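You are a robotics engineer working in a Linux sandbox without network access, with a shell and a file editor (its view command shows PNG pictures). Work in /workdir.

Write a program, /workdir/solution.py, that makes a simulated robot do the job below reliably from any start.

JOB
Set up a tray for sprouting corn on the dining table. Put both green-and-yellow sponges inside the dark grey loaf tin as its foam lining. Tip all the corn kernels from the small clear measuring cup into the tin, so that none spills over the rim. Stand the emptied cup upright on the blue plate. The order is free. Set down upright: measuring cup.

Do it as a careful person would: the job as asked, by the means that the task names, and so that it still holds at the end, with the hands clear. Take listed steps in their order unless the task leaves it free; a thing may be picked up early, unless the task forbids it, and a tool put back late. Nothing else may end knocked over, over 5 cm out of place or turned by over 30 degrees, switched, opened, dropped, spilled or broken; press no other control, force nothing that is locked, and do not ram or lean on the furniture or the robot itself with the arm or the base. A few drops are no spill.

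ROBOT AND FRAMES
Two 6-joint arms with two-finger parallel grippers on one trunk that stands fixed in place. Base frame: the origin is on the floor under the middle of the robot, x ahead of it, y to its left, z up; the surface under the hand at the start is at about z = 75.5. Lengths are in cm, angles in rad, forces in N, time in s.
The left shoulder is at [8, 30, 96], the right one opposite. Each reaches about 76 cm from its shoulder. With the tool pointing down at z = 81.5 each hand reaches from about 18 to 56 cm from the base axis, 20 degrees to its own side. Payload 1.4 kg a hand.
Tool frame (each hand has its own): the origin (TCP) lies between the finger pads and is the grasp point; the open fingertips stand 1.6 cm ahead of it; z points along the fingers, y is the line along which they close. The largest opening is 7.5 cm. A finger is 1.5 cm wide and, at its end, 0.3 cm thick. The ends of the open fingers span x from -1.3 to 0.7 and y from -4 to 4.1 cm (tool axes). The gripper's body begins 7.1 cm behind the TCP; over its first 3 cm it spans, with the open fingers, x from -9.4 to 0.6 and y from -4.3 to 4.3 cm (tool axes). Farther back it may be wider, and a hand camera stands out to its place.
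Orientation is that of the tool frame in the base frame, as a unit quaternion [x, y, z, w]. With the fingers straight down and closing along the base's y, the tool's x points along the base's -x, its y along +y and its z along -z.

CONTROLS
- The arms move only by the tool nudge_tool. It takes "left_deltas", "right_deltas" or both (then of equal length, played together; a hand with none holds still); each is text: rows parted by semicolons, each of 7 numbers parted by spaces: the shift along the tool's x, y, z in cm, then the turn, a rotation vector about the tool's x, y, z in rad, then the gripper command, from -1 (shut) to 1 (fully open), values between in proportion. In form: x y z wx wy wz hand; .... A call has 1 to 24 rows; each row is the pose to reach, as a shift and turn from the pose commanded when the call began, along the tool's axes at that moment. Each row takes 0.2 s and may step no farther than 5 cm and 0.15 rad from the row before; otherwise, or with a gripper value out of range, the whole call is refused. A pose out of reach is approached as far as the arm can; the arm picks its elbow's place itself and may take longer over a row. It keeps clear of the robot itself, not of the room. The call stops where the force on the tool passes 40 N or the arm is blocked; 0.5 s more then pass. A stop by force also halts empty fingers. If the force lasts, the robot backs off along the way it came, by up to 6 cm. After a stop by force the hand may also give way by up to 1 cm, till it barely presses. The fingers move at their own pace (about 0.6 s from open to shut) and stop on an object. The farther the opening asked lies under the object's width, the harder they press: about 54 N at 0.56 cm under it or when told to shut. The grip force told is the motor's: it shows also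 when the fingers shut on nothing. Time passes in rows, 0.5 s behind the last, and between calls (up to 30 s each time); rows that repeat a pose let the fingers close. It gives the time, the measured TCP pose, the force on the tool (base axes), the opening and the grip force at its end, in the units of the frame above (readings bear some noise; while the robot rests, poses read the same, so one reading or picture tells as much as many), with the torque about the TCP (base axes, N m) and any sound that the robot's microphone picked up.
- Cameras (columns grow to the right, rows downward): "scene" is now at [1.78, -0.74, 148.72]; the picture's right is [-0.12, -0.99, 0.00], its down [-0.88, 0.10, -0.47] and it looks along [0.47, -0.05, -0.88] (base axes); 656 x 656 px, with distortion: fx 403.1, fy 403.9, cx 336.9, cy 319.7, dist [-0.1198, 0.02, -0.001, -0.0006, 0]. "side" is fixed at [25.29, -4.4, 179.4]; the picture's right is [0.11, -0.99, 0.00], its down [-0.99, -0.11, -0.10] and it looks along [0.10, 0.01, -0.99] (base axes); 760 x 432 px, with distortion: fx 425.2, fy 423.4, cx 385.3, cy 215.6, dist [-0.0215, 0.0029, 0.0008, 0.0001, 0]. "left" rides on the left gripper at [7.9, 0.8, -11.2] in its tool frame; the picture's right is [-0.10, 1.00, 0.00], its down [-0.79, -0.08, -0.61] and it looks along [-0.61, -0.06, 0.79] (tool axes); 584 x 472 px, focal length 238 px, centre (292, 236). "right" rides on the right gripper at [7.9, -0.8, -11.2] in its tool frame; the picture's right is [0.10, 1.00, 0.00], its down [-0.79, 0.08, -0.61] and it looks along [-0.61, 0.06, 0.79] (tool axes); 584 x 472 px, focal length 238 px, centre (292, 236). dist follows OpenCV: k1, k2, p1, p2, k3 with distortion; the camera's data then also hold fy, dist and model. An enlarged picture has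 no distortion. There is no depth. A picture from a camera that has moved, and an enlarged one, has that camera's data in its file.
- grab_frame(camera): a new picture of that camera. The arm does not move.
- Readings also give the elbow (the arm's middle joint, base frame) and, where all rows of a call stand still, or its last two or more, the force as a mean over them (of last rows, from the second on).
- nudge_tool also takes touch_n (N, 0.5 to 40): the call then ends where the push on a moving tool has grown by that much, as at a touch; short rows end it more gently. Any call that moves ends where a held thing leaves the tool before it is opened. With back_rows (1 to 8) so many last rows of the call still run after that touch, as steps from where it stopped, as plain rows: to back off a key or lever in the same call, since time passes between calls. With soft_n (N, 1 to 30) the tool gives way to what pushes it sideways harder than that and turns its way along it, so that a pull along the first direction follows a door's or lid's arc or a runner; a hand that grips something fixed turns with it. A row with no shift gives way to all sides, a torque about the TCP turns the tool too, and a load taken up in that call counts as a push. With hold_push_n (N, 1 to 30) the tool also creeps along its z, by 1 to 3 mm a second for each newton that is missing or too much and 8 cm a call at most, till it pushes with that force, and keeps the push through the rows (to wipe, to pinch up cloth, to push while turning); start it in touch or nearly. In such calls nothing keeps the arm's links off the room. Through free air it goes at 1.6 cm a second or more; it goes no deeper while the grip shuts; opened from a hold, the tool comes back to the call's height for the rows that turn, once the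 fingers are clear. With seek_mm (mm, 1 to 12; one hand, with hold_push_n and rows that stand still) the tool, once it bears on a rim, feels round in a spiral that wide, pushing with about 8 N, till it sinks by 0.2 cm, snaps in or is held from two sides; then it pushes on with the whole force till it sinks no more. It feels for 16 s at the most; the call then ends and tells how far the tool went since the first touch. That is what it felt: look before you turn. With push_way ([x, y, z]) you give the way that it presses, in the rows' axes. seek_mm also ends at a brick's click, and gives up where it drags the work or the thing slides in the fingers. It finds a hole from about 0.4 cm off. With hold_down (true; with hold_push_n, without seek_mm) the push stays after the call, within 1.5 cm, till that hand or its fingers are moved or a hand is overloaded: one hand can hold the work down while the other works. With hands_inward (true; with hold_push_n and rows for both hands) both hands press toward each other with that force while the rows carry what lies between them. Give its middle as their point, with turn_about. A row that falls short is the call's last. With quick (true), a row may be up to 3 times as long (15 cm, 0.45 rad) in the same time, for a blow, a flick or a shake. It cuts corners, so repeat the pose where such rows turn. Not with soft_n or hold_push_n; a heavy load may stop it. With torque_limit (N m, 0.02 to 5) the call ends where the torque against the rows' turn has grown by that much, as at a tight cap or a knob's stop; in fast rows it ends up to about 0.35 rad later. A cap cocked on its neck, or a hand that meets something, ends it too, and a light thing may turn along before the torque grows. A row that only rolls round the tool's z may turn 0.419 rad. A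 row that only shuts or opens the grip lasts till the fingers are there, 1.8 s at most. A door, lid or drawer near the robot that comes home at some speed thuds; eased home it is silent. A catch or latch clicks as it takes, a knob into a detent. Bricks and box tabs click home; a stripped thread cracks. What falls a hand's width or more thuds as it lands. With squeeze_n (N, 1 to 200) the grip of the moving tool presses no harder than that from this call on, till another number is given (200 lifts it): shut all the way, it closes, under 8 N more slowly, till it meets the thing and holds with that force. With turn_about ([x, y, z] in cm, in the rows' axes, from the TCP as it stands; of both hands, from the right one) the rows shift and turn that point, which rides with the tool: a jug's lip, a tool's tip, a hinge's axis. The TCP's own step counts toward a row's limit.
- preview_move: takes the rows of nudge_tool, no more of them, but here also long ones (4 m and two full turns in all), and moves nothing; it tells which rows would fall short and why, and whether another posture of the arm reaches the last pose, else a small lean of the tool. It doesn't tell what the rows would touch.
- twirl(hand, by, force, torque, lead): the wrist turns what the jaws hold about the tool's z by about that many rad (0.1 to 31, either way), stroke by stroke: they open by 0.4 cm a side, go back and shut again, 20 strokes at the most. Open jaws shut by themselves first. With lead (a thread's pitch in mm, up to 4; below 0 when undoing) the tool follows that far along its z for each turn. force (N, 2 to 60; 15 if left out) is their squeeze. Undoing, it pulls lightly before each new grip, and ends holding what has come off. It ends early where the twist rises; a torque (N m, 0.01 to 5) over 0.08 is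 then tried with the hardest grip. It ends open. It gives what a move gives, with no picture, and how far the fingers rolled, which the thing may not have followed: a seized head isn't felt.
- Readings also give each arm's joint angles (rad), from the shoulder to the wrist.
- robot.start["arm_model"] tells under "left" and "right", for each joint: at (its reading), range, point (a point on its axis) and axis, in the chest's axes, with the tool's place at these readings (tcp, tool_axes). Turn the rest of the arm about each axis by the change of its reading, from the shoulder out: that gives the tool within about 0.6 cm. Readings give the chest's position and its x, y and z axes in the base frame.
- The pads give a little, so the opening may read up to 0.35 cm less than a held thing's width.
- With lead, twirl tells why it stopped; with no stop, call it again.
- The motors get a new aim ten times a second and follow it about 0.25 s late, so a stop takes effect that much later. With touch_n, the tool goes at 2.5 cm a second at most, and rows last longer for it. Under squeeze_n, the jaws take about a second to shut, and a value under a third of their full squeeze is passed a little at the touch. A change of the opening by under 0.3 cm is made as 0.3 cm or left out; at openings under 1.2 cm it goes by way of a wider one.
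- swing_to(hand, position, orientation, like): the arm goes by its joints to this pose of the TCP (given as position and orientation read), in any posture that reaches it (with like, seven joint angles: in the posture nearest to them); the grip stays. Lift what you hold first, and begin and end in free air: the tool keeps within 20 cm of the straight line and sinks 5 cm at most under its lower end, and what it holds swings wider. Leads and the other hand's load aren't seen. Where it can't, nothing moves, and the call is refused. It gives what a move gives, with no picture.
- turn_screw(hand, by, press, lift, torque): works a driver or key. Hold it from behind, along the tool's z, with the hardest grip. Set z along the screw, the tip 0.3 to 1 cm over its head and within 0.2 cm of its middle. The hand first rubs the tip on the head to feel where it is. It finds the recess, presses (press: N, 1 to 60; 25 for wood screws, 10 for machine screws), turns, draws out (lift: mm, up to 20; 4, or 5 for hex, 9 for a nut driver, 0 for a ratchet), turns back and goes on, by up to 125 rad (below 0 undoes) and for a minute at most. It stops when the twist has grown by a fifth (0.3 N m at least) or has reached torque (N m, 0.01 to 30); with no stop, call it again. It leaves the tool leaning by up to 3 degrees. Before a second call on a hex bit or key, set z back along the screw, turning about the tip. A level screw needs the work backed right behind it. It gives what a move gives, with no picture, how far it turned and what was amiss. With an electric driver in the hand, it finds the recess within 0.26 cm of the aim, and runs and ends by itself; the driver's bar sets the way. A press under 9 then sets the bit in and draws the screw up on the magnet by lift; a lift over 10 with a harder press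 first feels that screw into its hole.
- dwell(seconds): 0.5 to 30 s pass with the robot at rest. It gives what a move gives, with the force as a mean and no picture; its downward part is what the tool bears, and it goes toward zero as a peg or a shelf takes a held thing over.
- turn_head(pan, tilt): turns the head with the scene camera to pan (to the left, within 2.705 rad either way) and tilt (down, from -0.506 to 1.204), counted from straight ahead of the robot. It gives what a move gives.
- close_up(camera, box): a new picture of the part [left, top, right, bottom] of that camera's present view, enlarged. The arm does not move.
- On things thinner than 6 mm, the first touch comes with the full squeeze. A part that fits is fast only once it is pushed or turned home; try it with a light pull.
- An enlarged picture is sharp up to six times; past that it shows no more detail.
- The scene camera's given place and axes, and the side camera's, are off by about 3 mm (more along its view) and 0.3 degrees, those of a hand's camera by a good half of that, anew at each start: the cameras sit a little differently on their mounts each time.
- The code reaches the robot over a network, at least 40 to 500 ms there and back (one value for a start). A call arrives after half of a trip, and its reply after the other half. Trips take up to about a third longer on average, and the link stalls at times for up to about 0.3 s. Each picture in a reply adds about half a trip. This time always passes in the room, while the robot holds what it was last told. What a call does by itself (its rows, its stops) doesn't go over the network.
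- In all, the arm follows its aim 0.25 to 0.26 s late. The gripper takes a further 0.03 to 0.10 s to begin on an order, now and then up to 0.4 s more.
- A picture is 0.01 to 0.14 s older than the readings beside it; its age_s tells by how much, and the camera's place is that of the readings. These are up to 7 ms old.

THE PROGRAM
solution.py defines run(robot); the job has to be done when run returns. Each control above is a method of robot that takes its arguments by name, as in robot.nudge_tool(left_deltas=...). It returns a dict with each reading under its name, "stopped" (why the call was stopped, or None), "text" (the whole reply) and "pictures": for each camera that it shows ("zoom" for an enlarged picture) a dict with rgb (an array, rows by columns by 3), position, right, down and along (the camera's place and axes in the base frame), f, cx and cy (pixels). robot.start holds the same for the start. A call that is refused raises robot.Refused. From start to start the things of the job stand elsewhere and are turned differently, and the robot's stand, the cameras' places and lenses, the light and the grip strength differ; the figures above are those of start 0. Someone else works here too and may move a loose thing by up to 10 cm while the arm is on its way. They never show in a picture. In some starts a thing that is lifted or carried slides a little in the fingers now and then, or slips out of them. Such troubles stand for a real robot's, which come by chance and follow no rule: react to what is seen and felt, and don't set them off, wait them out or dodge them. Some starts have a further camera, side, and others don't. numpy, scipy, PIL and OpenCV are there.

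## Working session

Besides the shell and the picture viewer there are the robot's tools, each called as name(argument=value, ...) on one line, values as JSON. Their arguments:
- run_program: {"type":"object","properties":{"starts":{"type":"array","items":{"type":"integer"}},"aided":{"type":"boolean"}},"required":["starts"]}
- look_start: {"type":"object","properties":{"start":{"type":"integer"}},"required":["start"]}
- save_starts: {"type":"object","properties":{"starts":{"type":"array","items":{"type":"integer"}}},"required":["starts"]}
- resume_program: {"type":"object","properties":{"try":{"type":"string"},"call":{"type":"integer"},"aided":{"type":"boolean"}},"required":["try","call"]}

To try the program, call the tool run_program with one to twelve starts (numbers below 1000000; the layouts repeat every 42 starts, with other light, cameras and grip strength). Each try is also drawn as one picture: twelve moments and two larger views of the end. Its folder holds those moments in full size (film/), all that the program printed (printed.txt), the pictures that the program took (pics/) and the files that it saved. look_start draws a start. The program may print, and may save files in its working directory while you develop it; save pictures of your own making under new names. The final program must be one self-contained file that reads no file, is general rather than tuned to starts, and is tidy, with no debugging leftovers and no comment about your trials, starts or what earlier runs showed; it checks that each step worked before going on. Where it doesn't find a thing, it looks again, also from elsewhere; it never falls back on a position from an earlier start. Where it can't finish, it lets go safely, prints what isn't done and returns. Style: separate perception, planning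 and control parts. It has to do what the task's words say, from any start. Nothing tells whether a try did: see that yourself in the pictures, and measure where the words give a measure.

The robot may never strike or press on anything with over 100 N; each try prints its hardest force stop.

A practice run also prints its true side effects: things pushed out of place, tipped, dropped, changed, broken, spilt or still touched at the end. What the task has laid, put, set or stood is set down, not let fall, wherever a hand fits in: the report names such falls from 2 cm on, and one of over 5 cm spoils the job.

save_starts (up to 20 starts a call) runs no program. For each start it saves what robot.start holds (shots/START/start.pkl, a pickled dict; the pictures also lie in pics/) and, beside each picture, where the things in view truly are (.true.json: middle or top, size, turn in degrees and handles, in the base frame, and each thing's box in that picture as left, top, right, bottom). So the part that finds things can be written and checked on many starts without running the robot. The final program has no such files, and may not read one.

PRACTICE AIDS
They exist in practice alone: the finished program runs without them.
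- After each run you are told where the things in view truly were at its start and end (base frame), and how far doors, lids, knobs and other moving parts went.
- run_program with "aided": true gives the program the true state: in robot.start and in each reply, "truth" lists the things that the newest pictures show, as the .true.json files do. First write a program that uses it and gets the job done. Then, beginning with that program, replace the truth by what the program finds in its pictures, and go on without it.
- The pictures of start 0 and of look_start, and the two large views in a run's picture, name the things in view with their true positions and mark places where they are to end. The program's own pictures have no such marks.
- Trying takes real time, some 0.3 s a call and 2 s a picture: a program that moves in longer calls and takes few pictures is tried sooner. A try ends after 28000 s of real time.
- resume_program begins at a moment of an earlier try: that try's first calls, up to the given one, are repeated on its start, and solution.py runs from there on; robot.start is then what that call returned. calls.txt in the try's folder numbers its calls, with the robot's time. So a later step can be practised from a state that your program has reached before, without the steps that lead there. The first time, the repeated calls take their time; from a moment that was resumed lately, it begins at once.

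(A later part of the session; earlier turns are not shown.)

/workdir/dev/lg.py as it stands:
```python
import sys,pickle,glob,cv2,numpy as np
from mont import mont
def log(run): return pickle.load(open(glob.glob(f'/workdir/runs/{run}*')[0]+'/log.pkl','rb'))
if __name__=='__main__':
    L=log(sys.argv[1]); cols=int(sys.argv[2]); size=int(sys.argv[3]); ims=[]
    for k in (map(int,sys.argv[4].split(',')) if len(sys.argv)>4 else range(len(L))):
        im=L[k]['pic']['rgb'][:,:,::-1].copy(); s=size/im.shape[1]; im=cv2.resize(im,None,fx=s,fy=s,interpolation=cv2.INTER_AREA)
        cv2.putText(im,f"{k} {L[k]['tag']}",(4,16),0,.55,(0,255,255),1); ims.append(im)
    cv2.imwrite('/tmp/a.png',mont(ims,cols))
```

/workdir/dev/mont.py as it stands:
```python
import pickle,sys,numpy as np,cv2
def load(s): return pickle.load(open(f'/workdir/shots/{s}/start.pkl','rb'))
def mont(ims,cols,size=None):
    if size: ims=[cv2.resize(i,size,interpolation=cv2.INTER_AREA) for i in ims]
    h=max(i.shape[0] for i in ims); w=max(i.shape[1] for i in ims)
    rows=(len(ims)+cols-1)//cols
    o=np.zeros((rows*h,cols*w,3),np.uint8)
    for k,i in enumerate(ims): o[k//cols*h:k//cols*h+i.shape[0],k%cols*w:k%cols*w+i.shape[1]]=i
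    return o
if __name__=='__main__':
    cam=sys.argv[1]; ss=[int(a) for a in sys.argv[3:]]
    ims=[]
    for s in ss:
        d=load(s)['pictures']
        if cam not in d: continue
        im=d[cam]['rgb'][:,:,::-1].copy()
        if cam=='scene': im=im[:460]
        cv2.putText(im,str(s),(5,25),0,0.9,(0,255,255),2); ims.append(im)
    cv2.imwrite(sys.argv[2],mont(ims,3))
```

View /tmp/a.png

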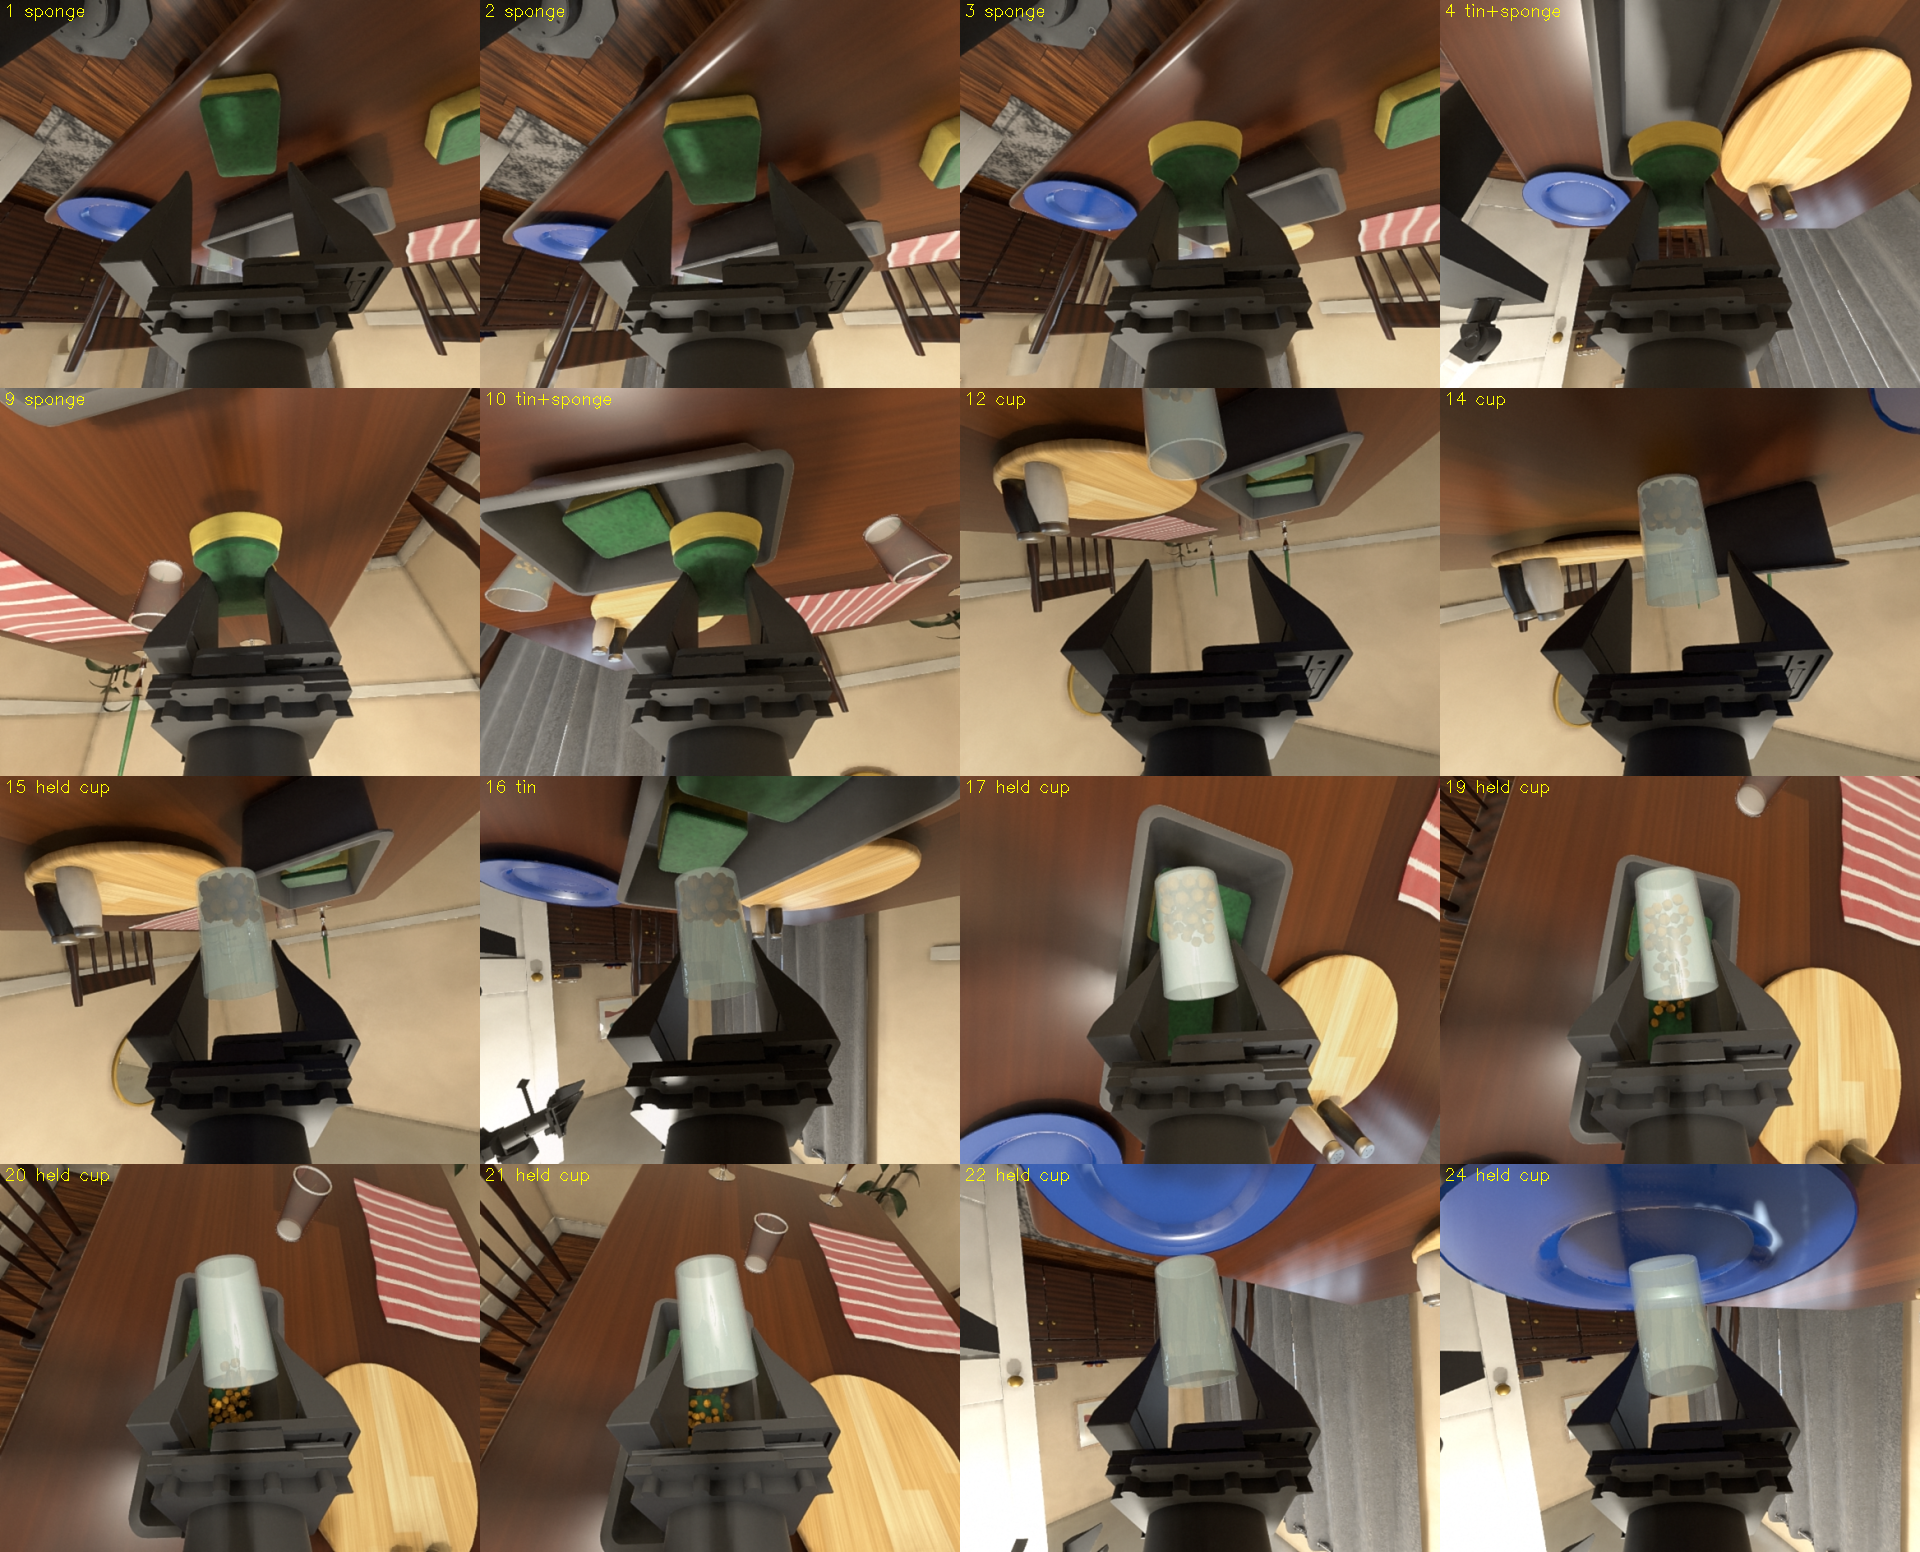

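```bash
cd /workdir/dev; cat > pr.sh <<'EOF'
#!/bin/bash
grep -v "^right_\|^chest\|^head\|^left_\|^time" /workdir/runs/$1*/printed.txt | sed "s/, ('side plate'[^)]*)//; s/, ('juice glass'[^)]*)//; s/'//g; s/measuring beaker/cup/; s/loaf tin/tin/" | cut -c1-200
EOF
chmod +x pr.sh; ./pr.sh 007_start1 | sed -n '3,112p' | sed 's/(tin, [^)]*), //; s/, (cup, .47.2[^)]*)//'; python3 lg.py 007_start1 4 480 4,6,8,10,11,12,19,20,21,22,23,25,26,27,29,31
```

```text
  shot 0 survey [(sponge, [41.5, 2.6, 77.1], 78.7, 90), (sponge, [77.6, 16.6, 77.1], 78.7, -153)]
 t10.0 right n2 at[ 32.07 -29.97 132.67] off[ 0.08  0.03 -0.41] [-0.1  0.8  0.1] F[ 0.7  1.7 -0.9] w7.49 gf0.1 room0.64
 t15.5 right n23 at[41.52  0.82 85.29] off[0.02 0.22 0.4 ] [ 0.3 -0.4  0.2] F[-6.2 -2.4  0.1] w7.49 gf0.1 room0.88
  shot 1 sponge [(sponge, [41.5, 2.6, 77.1], 78.7, 90), (sponge, [77.6, 16.6, 77.1], 78.7, -153)]
   seen [41.62  2.91 76.83] 88.15179619492316 up [ 0.01 -0.01  1.  ] in tool [ 2.47 -0.05  8.36]
 t17.0 right n2 at[41.65  0.98 81.36] off[0.1  0.3  0.67] [ 0.3 -0.7  0.8] F[-3.9 -1.9  1.1] w7.49 gf0.1 room0.89
  shot 2 sponge [(sponge, [41.5, 2.6, 77.1], 78.7, 90), (sponge, [77.6, 16.6, 77.1], 78.7, -153)]
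   seen [41.56  3.06 76.78] 88.09313767343981 up [ 0.01 -0.01  1.  ] in tool [0.53 0.12 5.  ]
 t18.9 right n4 at[41.53  1.05 78.01] off[0.13 0.29 0.63] [ 0.5 -0.6  0.8] F[-3.  -1.7  2.7] w7.49 gf0.0 room0.89
 t23.6 right n2 at[41.62  1.11 77.98] off[0.22 0.35 0.6 ] [ 0.9 -0.5  0.2] F[-4.4 -2.2  3.8] w3.56 gf9.0 room0.89
 t25.3 right n5 at[41.29  0.96 87.04] off[-0.33 -0.15 -0.94] [-0.7  0.9  0.2] F[-1.8 -1.9 -2.5] w3.33 gf8.9 room0.80
  shot 3 sponge [(sponge, [41.3, 2.5, 85.8], 87.7, 89), (sponge, [77.6, 16.6, 77.1], 78.7, -153)]
lay right [4.4 0.  2.3] [0.02]
 t33.4 right n31 at[52.65 -6.45 88.88] off[-0.12  0.15  0.29] [ 0.3 -0.2  0.3] F[-7.7 -5.2 -1.9] w3.33 gf9.6 room0.16
  shot 4 tin+sponge [(sponge, [53.7, -7.7, 87.5], 89.5, 135), (sponge, [77.6, 16.6, 77.1], 78.7, -153)]
 t35.0 right n2 at[52.84 -6.43 85.93] off[-0.06  0.31  0.34] [ 0.4 -0.2  0.7] F[6.6 6.5 1. ] w3.33 gf9.6 room0.30
 t37.1 right n7 at[53.03 -6.5  79.62] off[0.2  0.41 0.87] [ 0.5 -1.   0.4] F[-9.8 -7.6  2.2] w3.33 gf9.3 room0.54
 t38.1 right n1 at[53.04 -6.57 79.31] off[0.46 0.44 1.1 ] [ 0.6 -1.7  0.1] F[5.4 2.7 2.5] w3.33 gf9.8 room0.54
 t39.4 right n2 at[53.02 -6.63 79.28] off[0.44 0.38 1.07] [ 0.5 -1.6  0. ] F[ 0.1 -0.4  2.1] w7.03 gf0.1 room0.54
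 t42.2 right n10 at[52.85 -6.75 86.57] off[-0.17 -0.12 -0.71] [-0.3  0.8  0.1] F[-0.1  0.2 -1.9] w7.03 gf0.1 room0.23
 t47.0 right n20 at[ 31.98 -29.95 133.03] off[-0.01  0.05 -0.05] [ 0.3  0.3 -0.2] F[-0.8  2.7 -1.9] w7.03 gf0.1 room0.64
  shot 5 survey [(sponge, [53.7, -8.4, 78.1], 80.2, 136), (sponge, [77.6, 16.6, 77.1], 78.7, -153)]
slide left drag [77.6 16.6 77.1] -153.434948822922 [64.62 17.38 77.1 ] -153.434948822922
 t49.9 left n2 at[ 31.95  30.06 132.88] off[-0.04  0.06 -0.2 ] [ 0.3  0.4 -0. ] F[-1.1 -0.3 -3.1] w0.0 gf38.3 room0.64
 t57.2 left n29 at[76.16 16.91 86.05] off[-0.15  0.15  0.39] [-0.  -0.1  0.2] F[-16.    1.9   1.8] w0.0 gf38.2 room0.33
  shot 6 sponge [(sponge, [53.7, -8.4, 78.1], 80.2, 136), (sponge, [77.6, 16.6, 77.1], 78.7, -153)]
   seen [77.67 16.25 78.56] -155.0259020261864 up [-0.08 -0.01  1.  ] in tool [-1.11  5.09  5.63]
 t58.8 left n2 at[76.65 16.48 82.82] off[0.1  0.19 0.59] [-0.2 -0.6  0.8] F[-10.4   2.    3. ] w0.0 gf38.3 room0.23
 t60.3 left n4 at[77.   16.41 81.02] off[0.71 0.16 2.49] [-0.5 -2.7  0.6] F[-16.1   1.9   4.9] w0.0 gf38.4 room0.21
 t63.9 left n14 at[65.01 17.33 80.95] off[ 1.67 -0.06  2.42] [-0.8 -5.   0.1] F[ 6.   0.1 -0.3] w0.0 gf37.6 room0.34
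 t65.6 left n4 at[64.66 17.41 86.33] off[-0.35  0.08 -1.12] [0.2 1.4 0.2] F[ 4.   0.1 -3.3] w0.0 gf38.7 room0.34
 t72.5 left n27 at[ 32.24  29.75 133.15] off[ 0.25 -0.25  0.07] [-0.3 -0.  -0.1] F[ 0.8 -2.7  1.8] w0.0 gf38.5 room0.64
  shot 7 survey [(sponge, [53.7, -8.4, 78.1], 80.2, 136), (sponge, [66.2, 17.5, 77.1], 78.7, 31)]
 t74.9 left n2 at[ 32.04  29.92 133.21] off[ 0.05 -0.08  0.13] [-0.2 -0.2 -0.2] F[ 0.6 -1.9 -0.8] w7.46 gf0.1 room0.64
 t79.3 left n18 at[66.28 17.61 85.07] off[0.08 0.11 0.31] [-0.5 -0.5  0. ] F[-13.4   4.2  -0.5] w7.46 gf0.1 room0.26
  shot 8 sponge [(sponge, [53.7, -8.4, 78.1], 80.2, 136), (sponge, [66.2, 17.5, 77.1], 78.7, 31)]
   seen [66.78 16.96 77.37] 29.244861955160033 up [-0.07  0.    1.  ] in tool [ 5.41 -0.73  5.5 ]
 t80.8 left n2 at[66.43 17.11 80.12] off[-0.19  0.26 -1.09] [0.1 1.1 0.4] F[ 9.7 -2.8 -1.3] w7.46 gf0.0 room0.56
  shot 9 sponge [(sponge, [53.7, -8.4, 78.1], 80.2, 136), (sponge, [66.2, 17.5, 77.1], 78.7, 31), (dining chair, [57.5, 41.5,
Trying again: a sponge is not where it was
 t82.4 left n2 at[66.34 17.11 80.12] off[-0.28  0.26 -1.09] [0.1 1.2 0.3] F[ 8.3 -3.1 -0.6] w7.46 gf0.0 room0.56
 t83.7 left n3 at[66.13 17.25 85.48] off[-0.21  0.14 -1.14] [0.1 0.8 0.1] F[-2.   0.8 -2.5] w7.46 gf0.0 room0.35
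 t87.8 left n17 at[ 32.02  29.86 133.51] off[ 0.03 -0.14  0.43] [-0.3 -0.6  0.3] F[ 0.7 -0.9  2.7] w7.46 gf0.1 room0.64
  shot 10 survey [(sponge, [53.7, -8.4, 78.1], 80.2, 136), (sponge, [66.2, 17.5, 77.1], 78.7, 31)]
 t89.9 left n2 at[ 32.02  29.87 133.5 ] off[ 0.03 -0.13  0.42] [-0.3 -0.6  0.3] F[ 0.2 -1.1  2.8] w7.46 gf0.0 room0.64
 t94.2 left n18 at[66.24 17.53 85.14] off[0.04 0.03 0.38] [-0.6 -0.2  0. ] F[-14.5   5.7   0.5] w7.46 gf0.0 room0.26
  shot 11 sponge [(sponge, [53.7, -8.4, 78.1], 80.2, 136), (sponge, [66.2, 17.5, 77.1], 78.7, 31)]
   seen [66.51 16.82 77.59] 29.2446176098287 up [-0.05  0.01  1.  ] in tool [ 5.43 -0.67  5.26]
 t95.8 left n2 at[66.32 17.08 80.47] off[-0.09  0.28 -0.89] [-0.   1.   0.2] F[11.9 -4.4 -0.8] w7.46 gf0.0 room0.54
  shot 12 sponge [(sponge, [53.7, -8.4, 78.1], 80.2, 136), (sponge, [66.2, 17.5, 77.1], 78.7, 31), (dining chair, [57.5, 41.5
   seen [66.34 16.68 76.74] 26.229069509177037 up [0.1  0.11 0.99] in tool [ 2.84 -0.32  2.44]
 t98.1 left n4 at[67.06 16.35 80.35] off[ 0.51 -0.16  1.58] [ 0.2 -2.   0.1] F[-14.1   4.9   2.5] w7.46 gf0.0 room0.20
 t99.6 left n3 at[67.2  17.04 79.44] off[1.26 0.08 3.13] [ 0.6 -3.9  0.4] F[-12.5   3.9   5.5] w7.46 gf0.9 room0.15
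Trying again: the fingers did not get round a sponge
 t100.7 left n2 at[66.49 17.18 77.87] off[0.55 0.22 1.56] [ 0.5 -1.5  0.1] F[-1.   1.   2.3] w7.46 gf0.3 room0.15
 t102.4 left n4 at[64.71 17.68 82.24] off[-0.8   0.29 -2.13] [0.7 3.1 0.1] F[14.1 -4.3 -1.8] w7.46 gf0.1 room0.15
 t106.5 left n17 at[ 31.99  29.97 133.12] off[-0.   -0.03  0.04] [-0.2  0.1  0.1] F[ 0.2 -2.5  4. ] w7.46 gf0.0 room0.64
  shot 13 survey [(sponge, [53.7, -8.4, 78.1], 80.2, 136), (sponge, [65.0, 19.8, 78.8], 82.0, -153)]
 t108.5 left n2 at[ 31.99  29.98 133.12] off[-0.   -0.02  0.04] [-0.2  0.1  0.1] F[ 0.2 -1.1  3.1] w7.46 gf0.0 room0.64
 t112.5 left n16 at[64.79 19.94 86.46] off[-0.21  0.14  0.  ] [0.  0.5 0. ] F[-10.6   3.2  -0.6] w7.46 gf0.0 room0.71
  shot 14 sponge [(sponge, [53.7, -8.4, 78.1], 80.2, 136), (sponge, [65.0, 19.8, 78.8], 82.0, -153), (dining chair, [57.5, 41
Trying again: a sponge is not where it was
 t114.0 left n2 at[64.78 19.94 86.47] off[-0.22  0.14  0.01] [0.  0.5 0. ] F[-6.7  2.   0.5] w7.46 gf0.3 room0.71
 t115.4 left n3 at[64.87 19.96 93.47] off[0.09 0.02 0.5 ] [-0.2 -0.7 -0. ] F[-10.2   1.9  -2.2] w7.46 gf0.0 room0.33
 t119.1 left n15 at[ 32.05  29.82 133.25] off[ 0.06 -0.18  0.17] [-0.3 -0.3  0.3] F[ 0.4 -2.1  2.9] w7.46 gf0.1 room0.64
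  shot 15 survey [(sponge, [53.7, -8.4, 78.1], 80.2, 136), (sponge, [65.0, 19.8, 78.8], 82.0, -153)]
 t121.2 left n2 at[ 32.04  29.83 133.25] off[ 0.05 -0.17  0.17] [-0.4 -0.4  0.3] F[ 1.  -1.7  2.5] w7.46 gf0.2 room0.64
 t125.3 left n17 at[64.88 19.84 86.71] off[-0.12  0.04  0.25] [-0.2 -0.1 -0. ] F[-10.5   3.1  -1.5] w7.46 gf0.0 room0.71
  shot 16 sponge [(sponge, [53.7, -8.4, 78.1], 80.2, 136), (sponge, [65.0, 19.8, 78.8], 82.0, -153)]
Trying again: a sponge is not where it was
 t126.8 left n2 at[64.88 19.86 86.72] off[-0.12  0.06  0.26] [-0.2 -0.1 -0. ] F[-5.7  1.6 -0.3] w7.46 gf0.0 room0.71
 t128.2 left n3 at[65.06 19.85 93.87] off[ 0.18 -0.01  0.65] [-0.2 -0.9  0.1] F[-9.4  2.5 -1.9] w7.46 gf0.1 room0.34
 t131.9 left n15 at[ 32.06  29.92 133.26] off[ 0.07 -0.08  0.18] [-0.4 -0.1  0.3] F[ 1.  -0.3  4.2] w7.46 gf0.0 room0.64
  shot 17 survey [(sponge, [53.7, -8.4, 78.1], 80.2, 136), (sponge, [65.0, 19.8, 78.8], 82.0, -153)]
 t133.9 left n2 at[ 32.07  29.94 133.25] off[ 0.08 -0.06  0.17] [-0.4 -0.1  0.3] F[ 0.3 -0.7  2.2] w7.46 gf0.0 room0.64
 t137.8 left n16 at[64.96 20.04 86.81] off[-0.04  0.24  0.35] [-0.2 -0.1  0.1] F[-13.    4.   -1.3] w7.46 gf0.0 room0.71
  shot 18 sponge [(sponge, [53.7, -8.4, 78.1], 80.2, 136), (sponge, [65.0, 19.8, 78.8], 82.0, -153)]
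Trying again: a sponge is not where it was
 t139.3 left n2 at[65.  20.  86.9] off[0.   0.2  0.44] [-0.2 -0.3  0.1] F[-5.9  1.9 -0.3] w7.46 gf0.1 room0.71
 t140.7 left n3 at[65.12 20.02 94.25] off[0.12 0.02 0.85] [-0.3 -1.   0. ] F[-10.7   4.3  -2. ] w7.46 gf0.1 room0.32
cup plan 3.518261728833245 -97.5
 t142.5 right n2 at[ 31.98 -29.98 133.01] off[-0.01  0.02 -0.07] [0.2 0.1 0.2] F[ 0.1 -1.4 -2. ] w7.49 gf0.1 room0.64
 t149.2 right n26 at[ 47.39 -21.26  90.44] off[ 0.23 -0.06  0.64] [-0.1 -1.1 -0. ] F[ 2.9 -1.   1. ] w7.49 gf0.0 room0.50
  shot 19 cup [(sponge, [53.7, -8.4, 78.1], 80.2, 136), (sponge, [65.0, 19.8, 78.8], 82.0, -153)]
 t150.8 right n2 at[ 47.17 -21.11  85.81] off[0.24 0.02 0.65] [ 0.1 -0.9 -0. ] F[ 1.6 -1.1  0.8] w7.49 gf0.1 room0.50
  shot 20 cup [(sponge, [53.7, -8.4, 78.1], 80.2, 136), (sponge, [65.0, 19.8, 78.8], 82.0, -153)]
 t152.5 right n3 at[ 47.22 -21.13  80.76] off[0.3  0.09 0.61] [ 0.2 -0.6  0. ] F[ 0.3 -1.   2.9] w7.49 gf0.1 room0.50
  shot 21 cup [(sponge, [53.7, -8.4, 78.1], 80.2, 136), (sponge, [65.0, 19.8, 78.8], 82.0, -153)]
 t155.8 right n2 at[ 47.12 -21.23  80.49] off[ 0.2  -0.01  0.34] [-0.1 -0.8 -0.1] F[-1.3  0.8  1.3] w4.79 gf10.1 room0.50
 t157.9 right n4 at[ 46.8  -21.14  89.27] off[-0.32  0.09 -0.72] [0.2 1.4 0.2] F[-0.1 -0.4 -2.8] w4.72 gf13.0 room0.50
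  shot 22 held cup [(sponge, [53.7, -8.4, 78.1], 80.2, 136), (sponge, [65.0, 19.8, 78.8], 82.0, -153), (cup, [46.9, -20.9, 88.0], 1, 90.0)]
   tilt by tool 1.5381407881853413 [[ 46.8  -20.84  87.72]]
pour 3.2344955493173004
 t159.9 right n4 at[ 50.37 -13.62  90.44] off[-0.23  0.02  0.14] [0.3 0.4 0.2] F[-1.3 -0.7  0.7] w4.72 gf13.2 room0.16
  shot 23 tin [(sponge, [53.7, -8.4, 78.1], 80.2, 136), (sponge, [65.0, 19.8, 78.8], 82.0, -153), (cup, [50.4, -13.4, 89.1], 1, 87.0)]
 t163.1 right n10 at[ 58.07 -11.3   88.32] off[-0.21 -0.17 -0.92] [-0.1  1.4 -0.5] F[7.1 1.3 0.7] w4.72 gf12.9 room0.42
 t164.8 right n5 at[ 58.11 -10.79  88.43] off[-0.19 -0.1  -0.96] [-0.2  1.4 -0.4] F[ 4.7  1.7 -0.8] w4.72 gf13.3 room0.50
 t166.6 right n5 at[ 58.   -10.57  87.57] off[-0.24 -0.14 -0.93] [-0.   1.5 -0.3] F[ 2.3  0.3 -1. ] w4.72 gf13.6 room0.58
 t168.3 right n5 at[ 57.93 -10.15  87.3 ] off[-0.22 -0.13 -0.96] [-0.   1.7 -0.3] F[ 3.8  2.1 -0.6] w4.72 gf13.5 room0.68
  shot 24 held cup [(sponge, [53.7, -8.4, 78.1], 80.2, 136), (sponge, [65.0, 19.8, 78.8], 82.0, -153), (cup, [59.0, -11.5, 86.1], 81, 64.0)]
   tilt by tool 79.8766738879219 [[ 59.03 -11.15  86.77]]
 t170.5 right n5 at[57.72 -9.7  86.99] off[-0.19 -0.08 -1.03] [-0.1  1.6 -0.1] F[ 3.7  1.8 -0.6] w4.72 gf13.2 room0.63
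  shot 25 held cup [(sponge, [53.7, -8.4, 78.1], 80.2, 136), (sponge, [65.0, 19.8, 78.8], 82.0, -153), (cup, [59.1, -11.1, 86.1], 91, 43.0)]
   tilt by tool 90.07835197997149 [[ 58.93 -10.68  86.73]]
 t172.6 right n5 at[57.47 -9.43 86.99] off[-0.1  -0.2  -0.74] [0.  1.2 0.3] F[ 3.9  2.2 -0.1] w4.72 gf13.4 room0.51
  shot 26 held cup [(sponge, [53.7, -8.4, 78.1], 80.2, 136), (sponge, [65.0, 19.8, 78.8], 82.0, -153), (cup, [59.0, -10.7, 86.4], 102, 22.0)]
   tilt by tool 100.23788047540516 [[ 58.74 -10.36  87.01]]
 t174.7 right n5 at[57.2  -8.71 87.37] off[ 0.11 -0.03  0.39] [0.4 0.1 0.1] F[-3.2 -3.2  2.4] w4.65 gf9.4 room0.43
  shot 27 held cup [(sponge, [53.7, -8.4, 78.1], 80.2, 136), (sponge, [65.0, 19.8, 78.8], 82.0, -153), (cup, [59.0, -9.9, 87.1], 111, 16.0)]
   tilt by tool 110.60683124008958 [[58.48 -9.58 87.67]]
```

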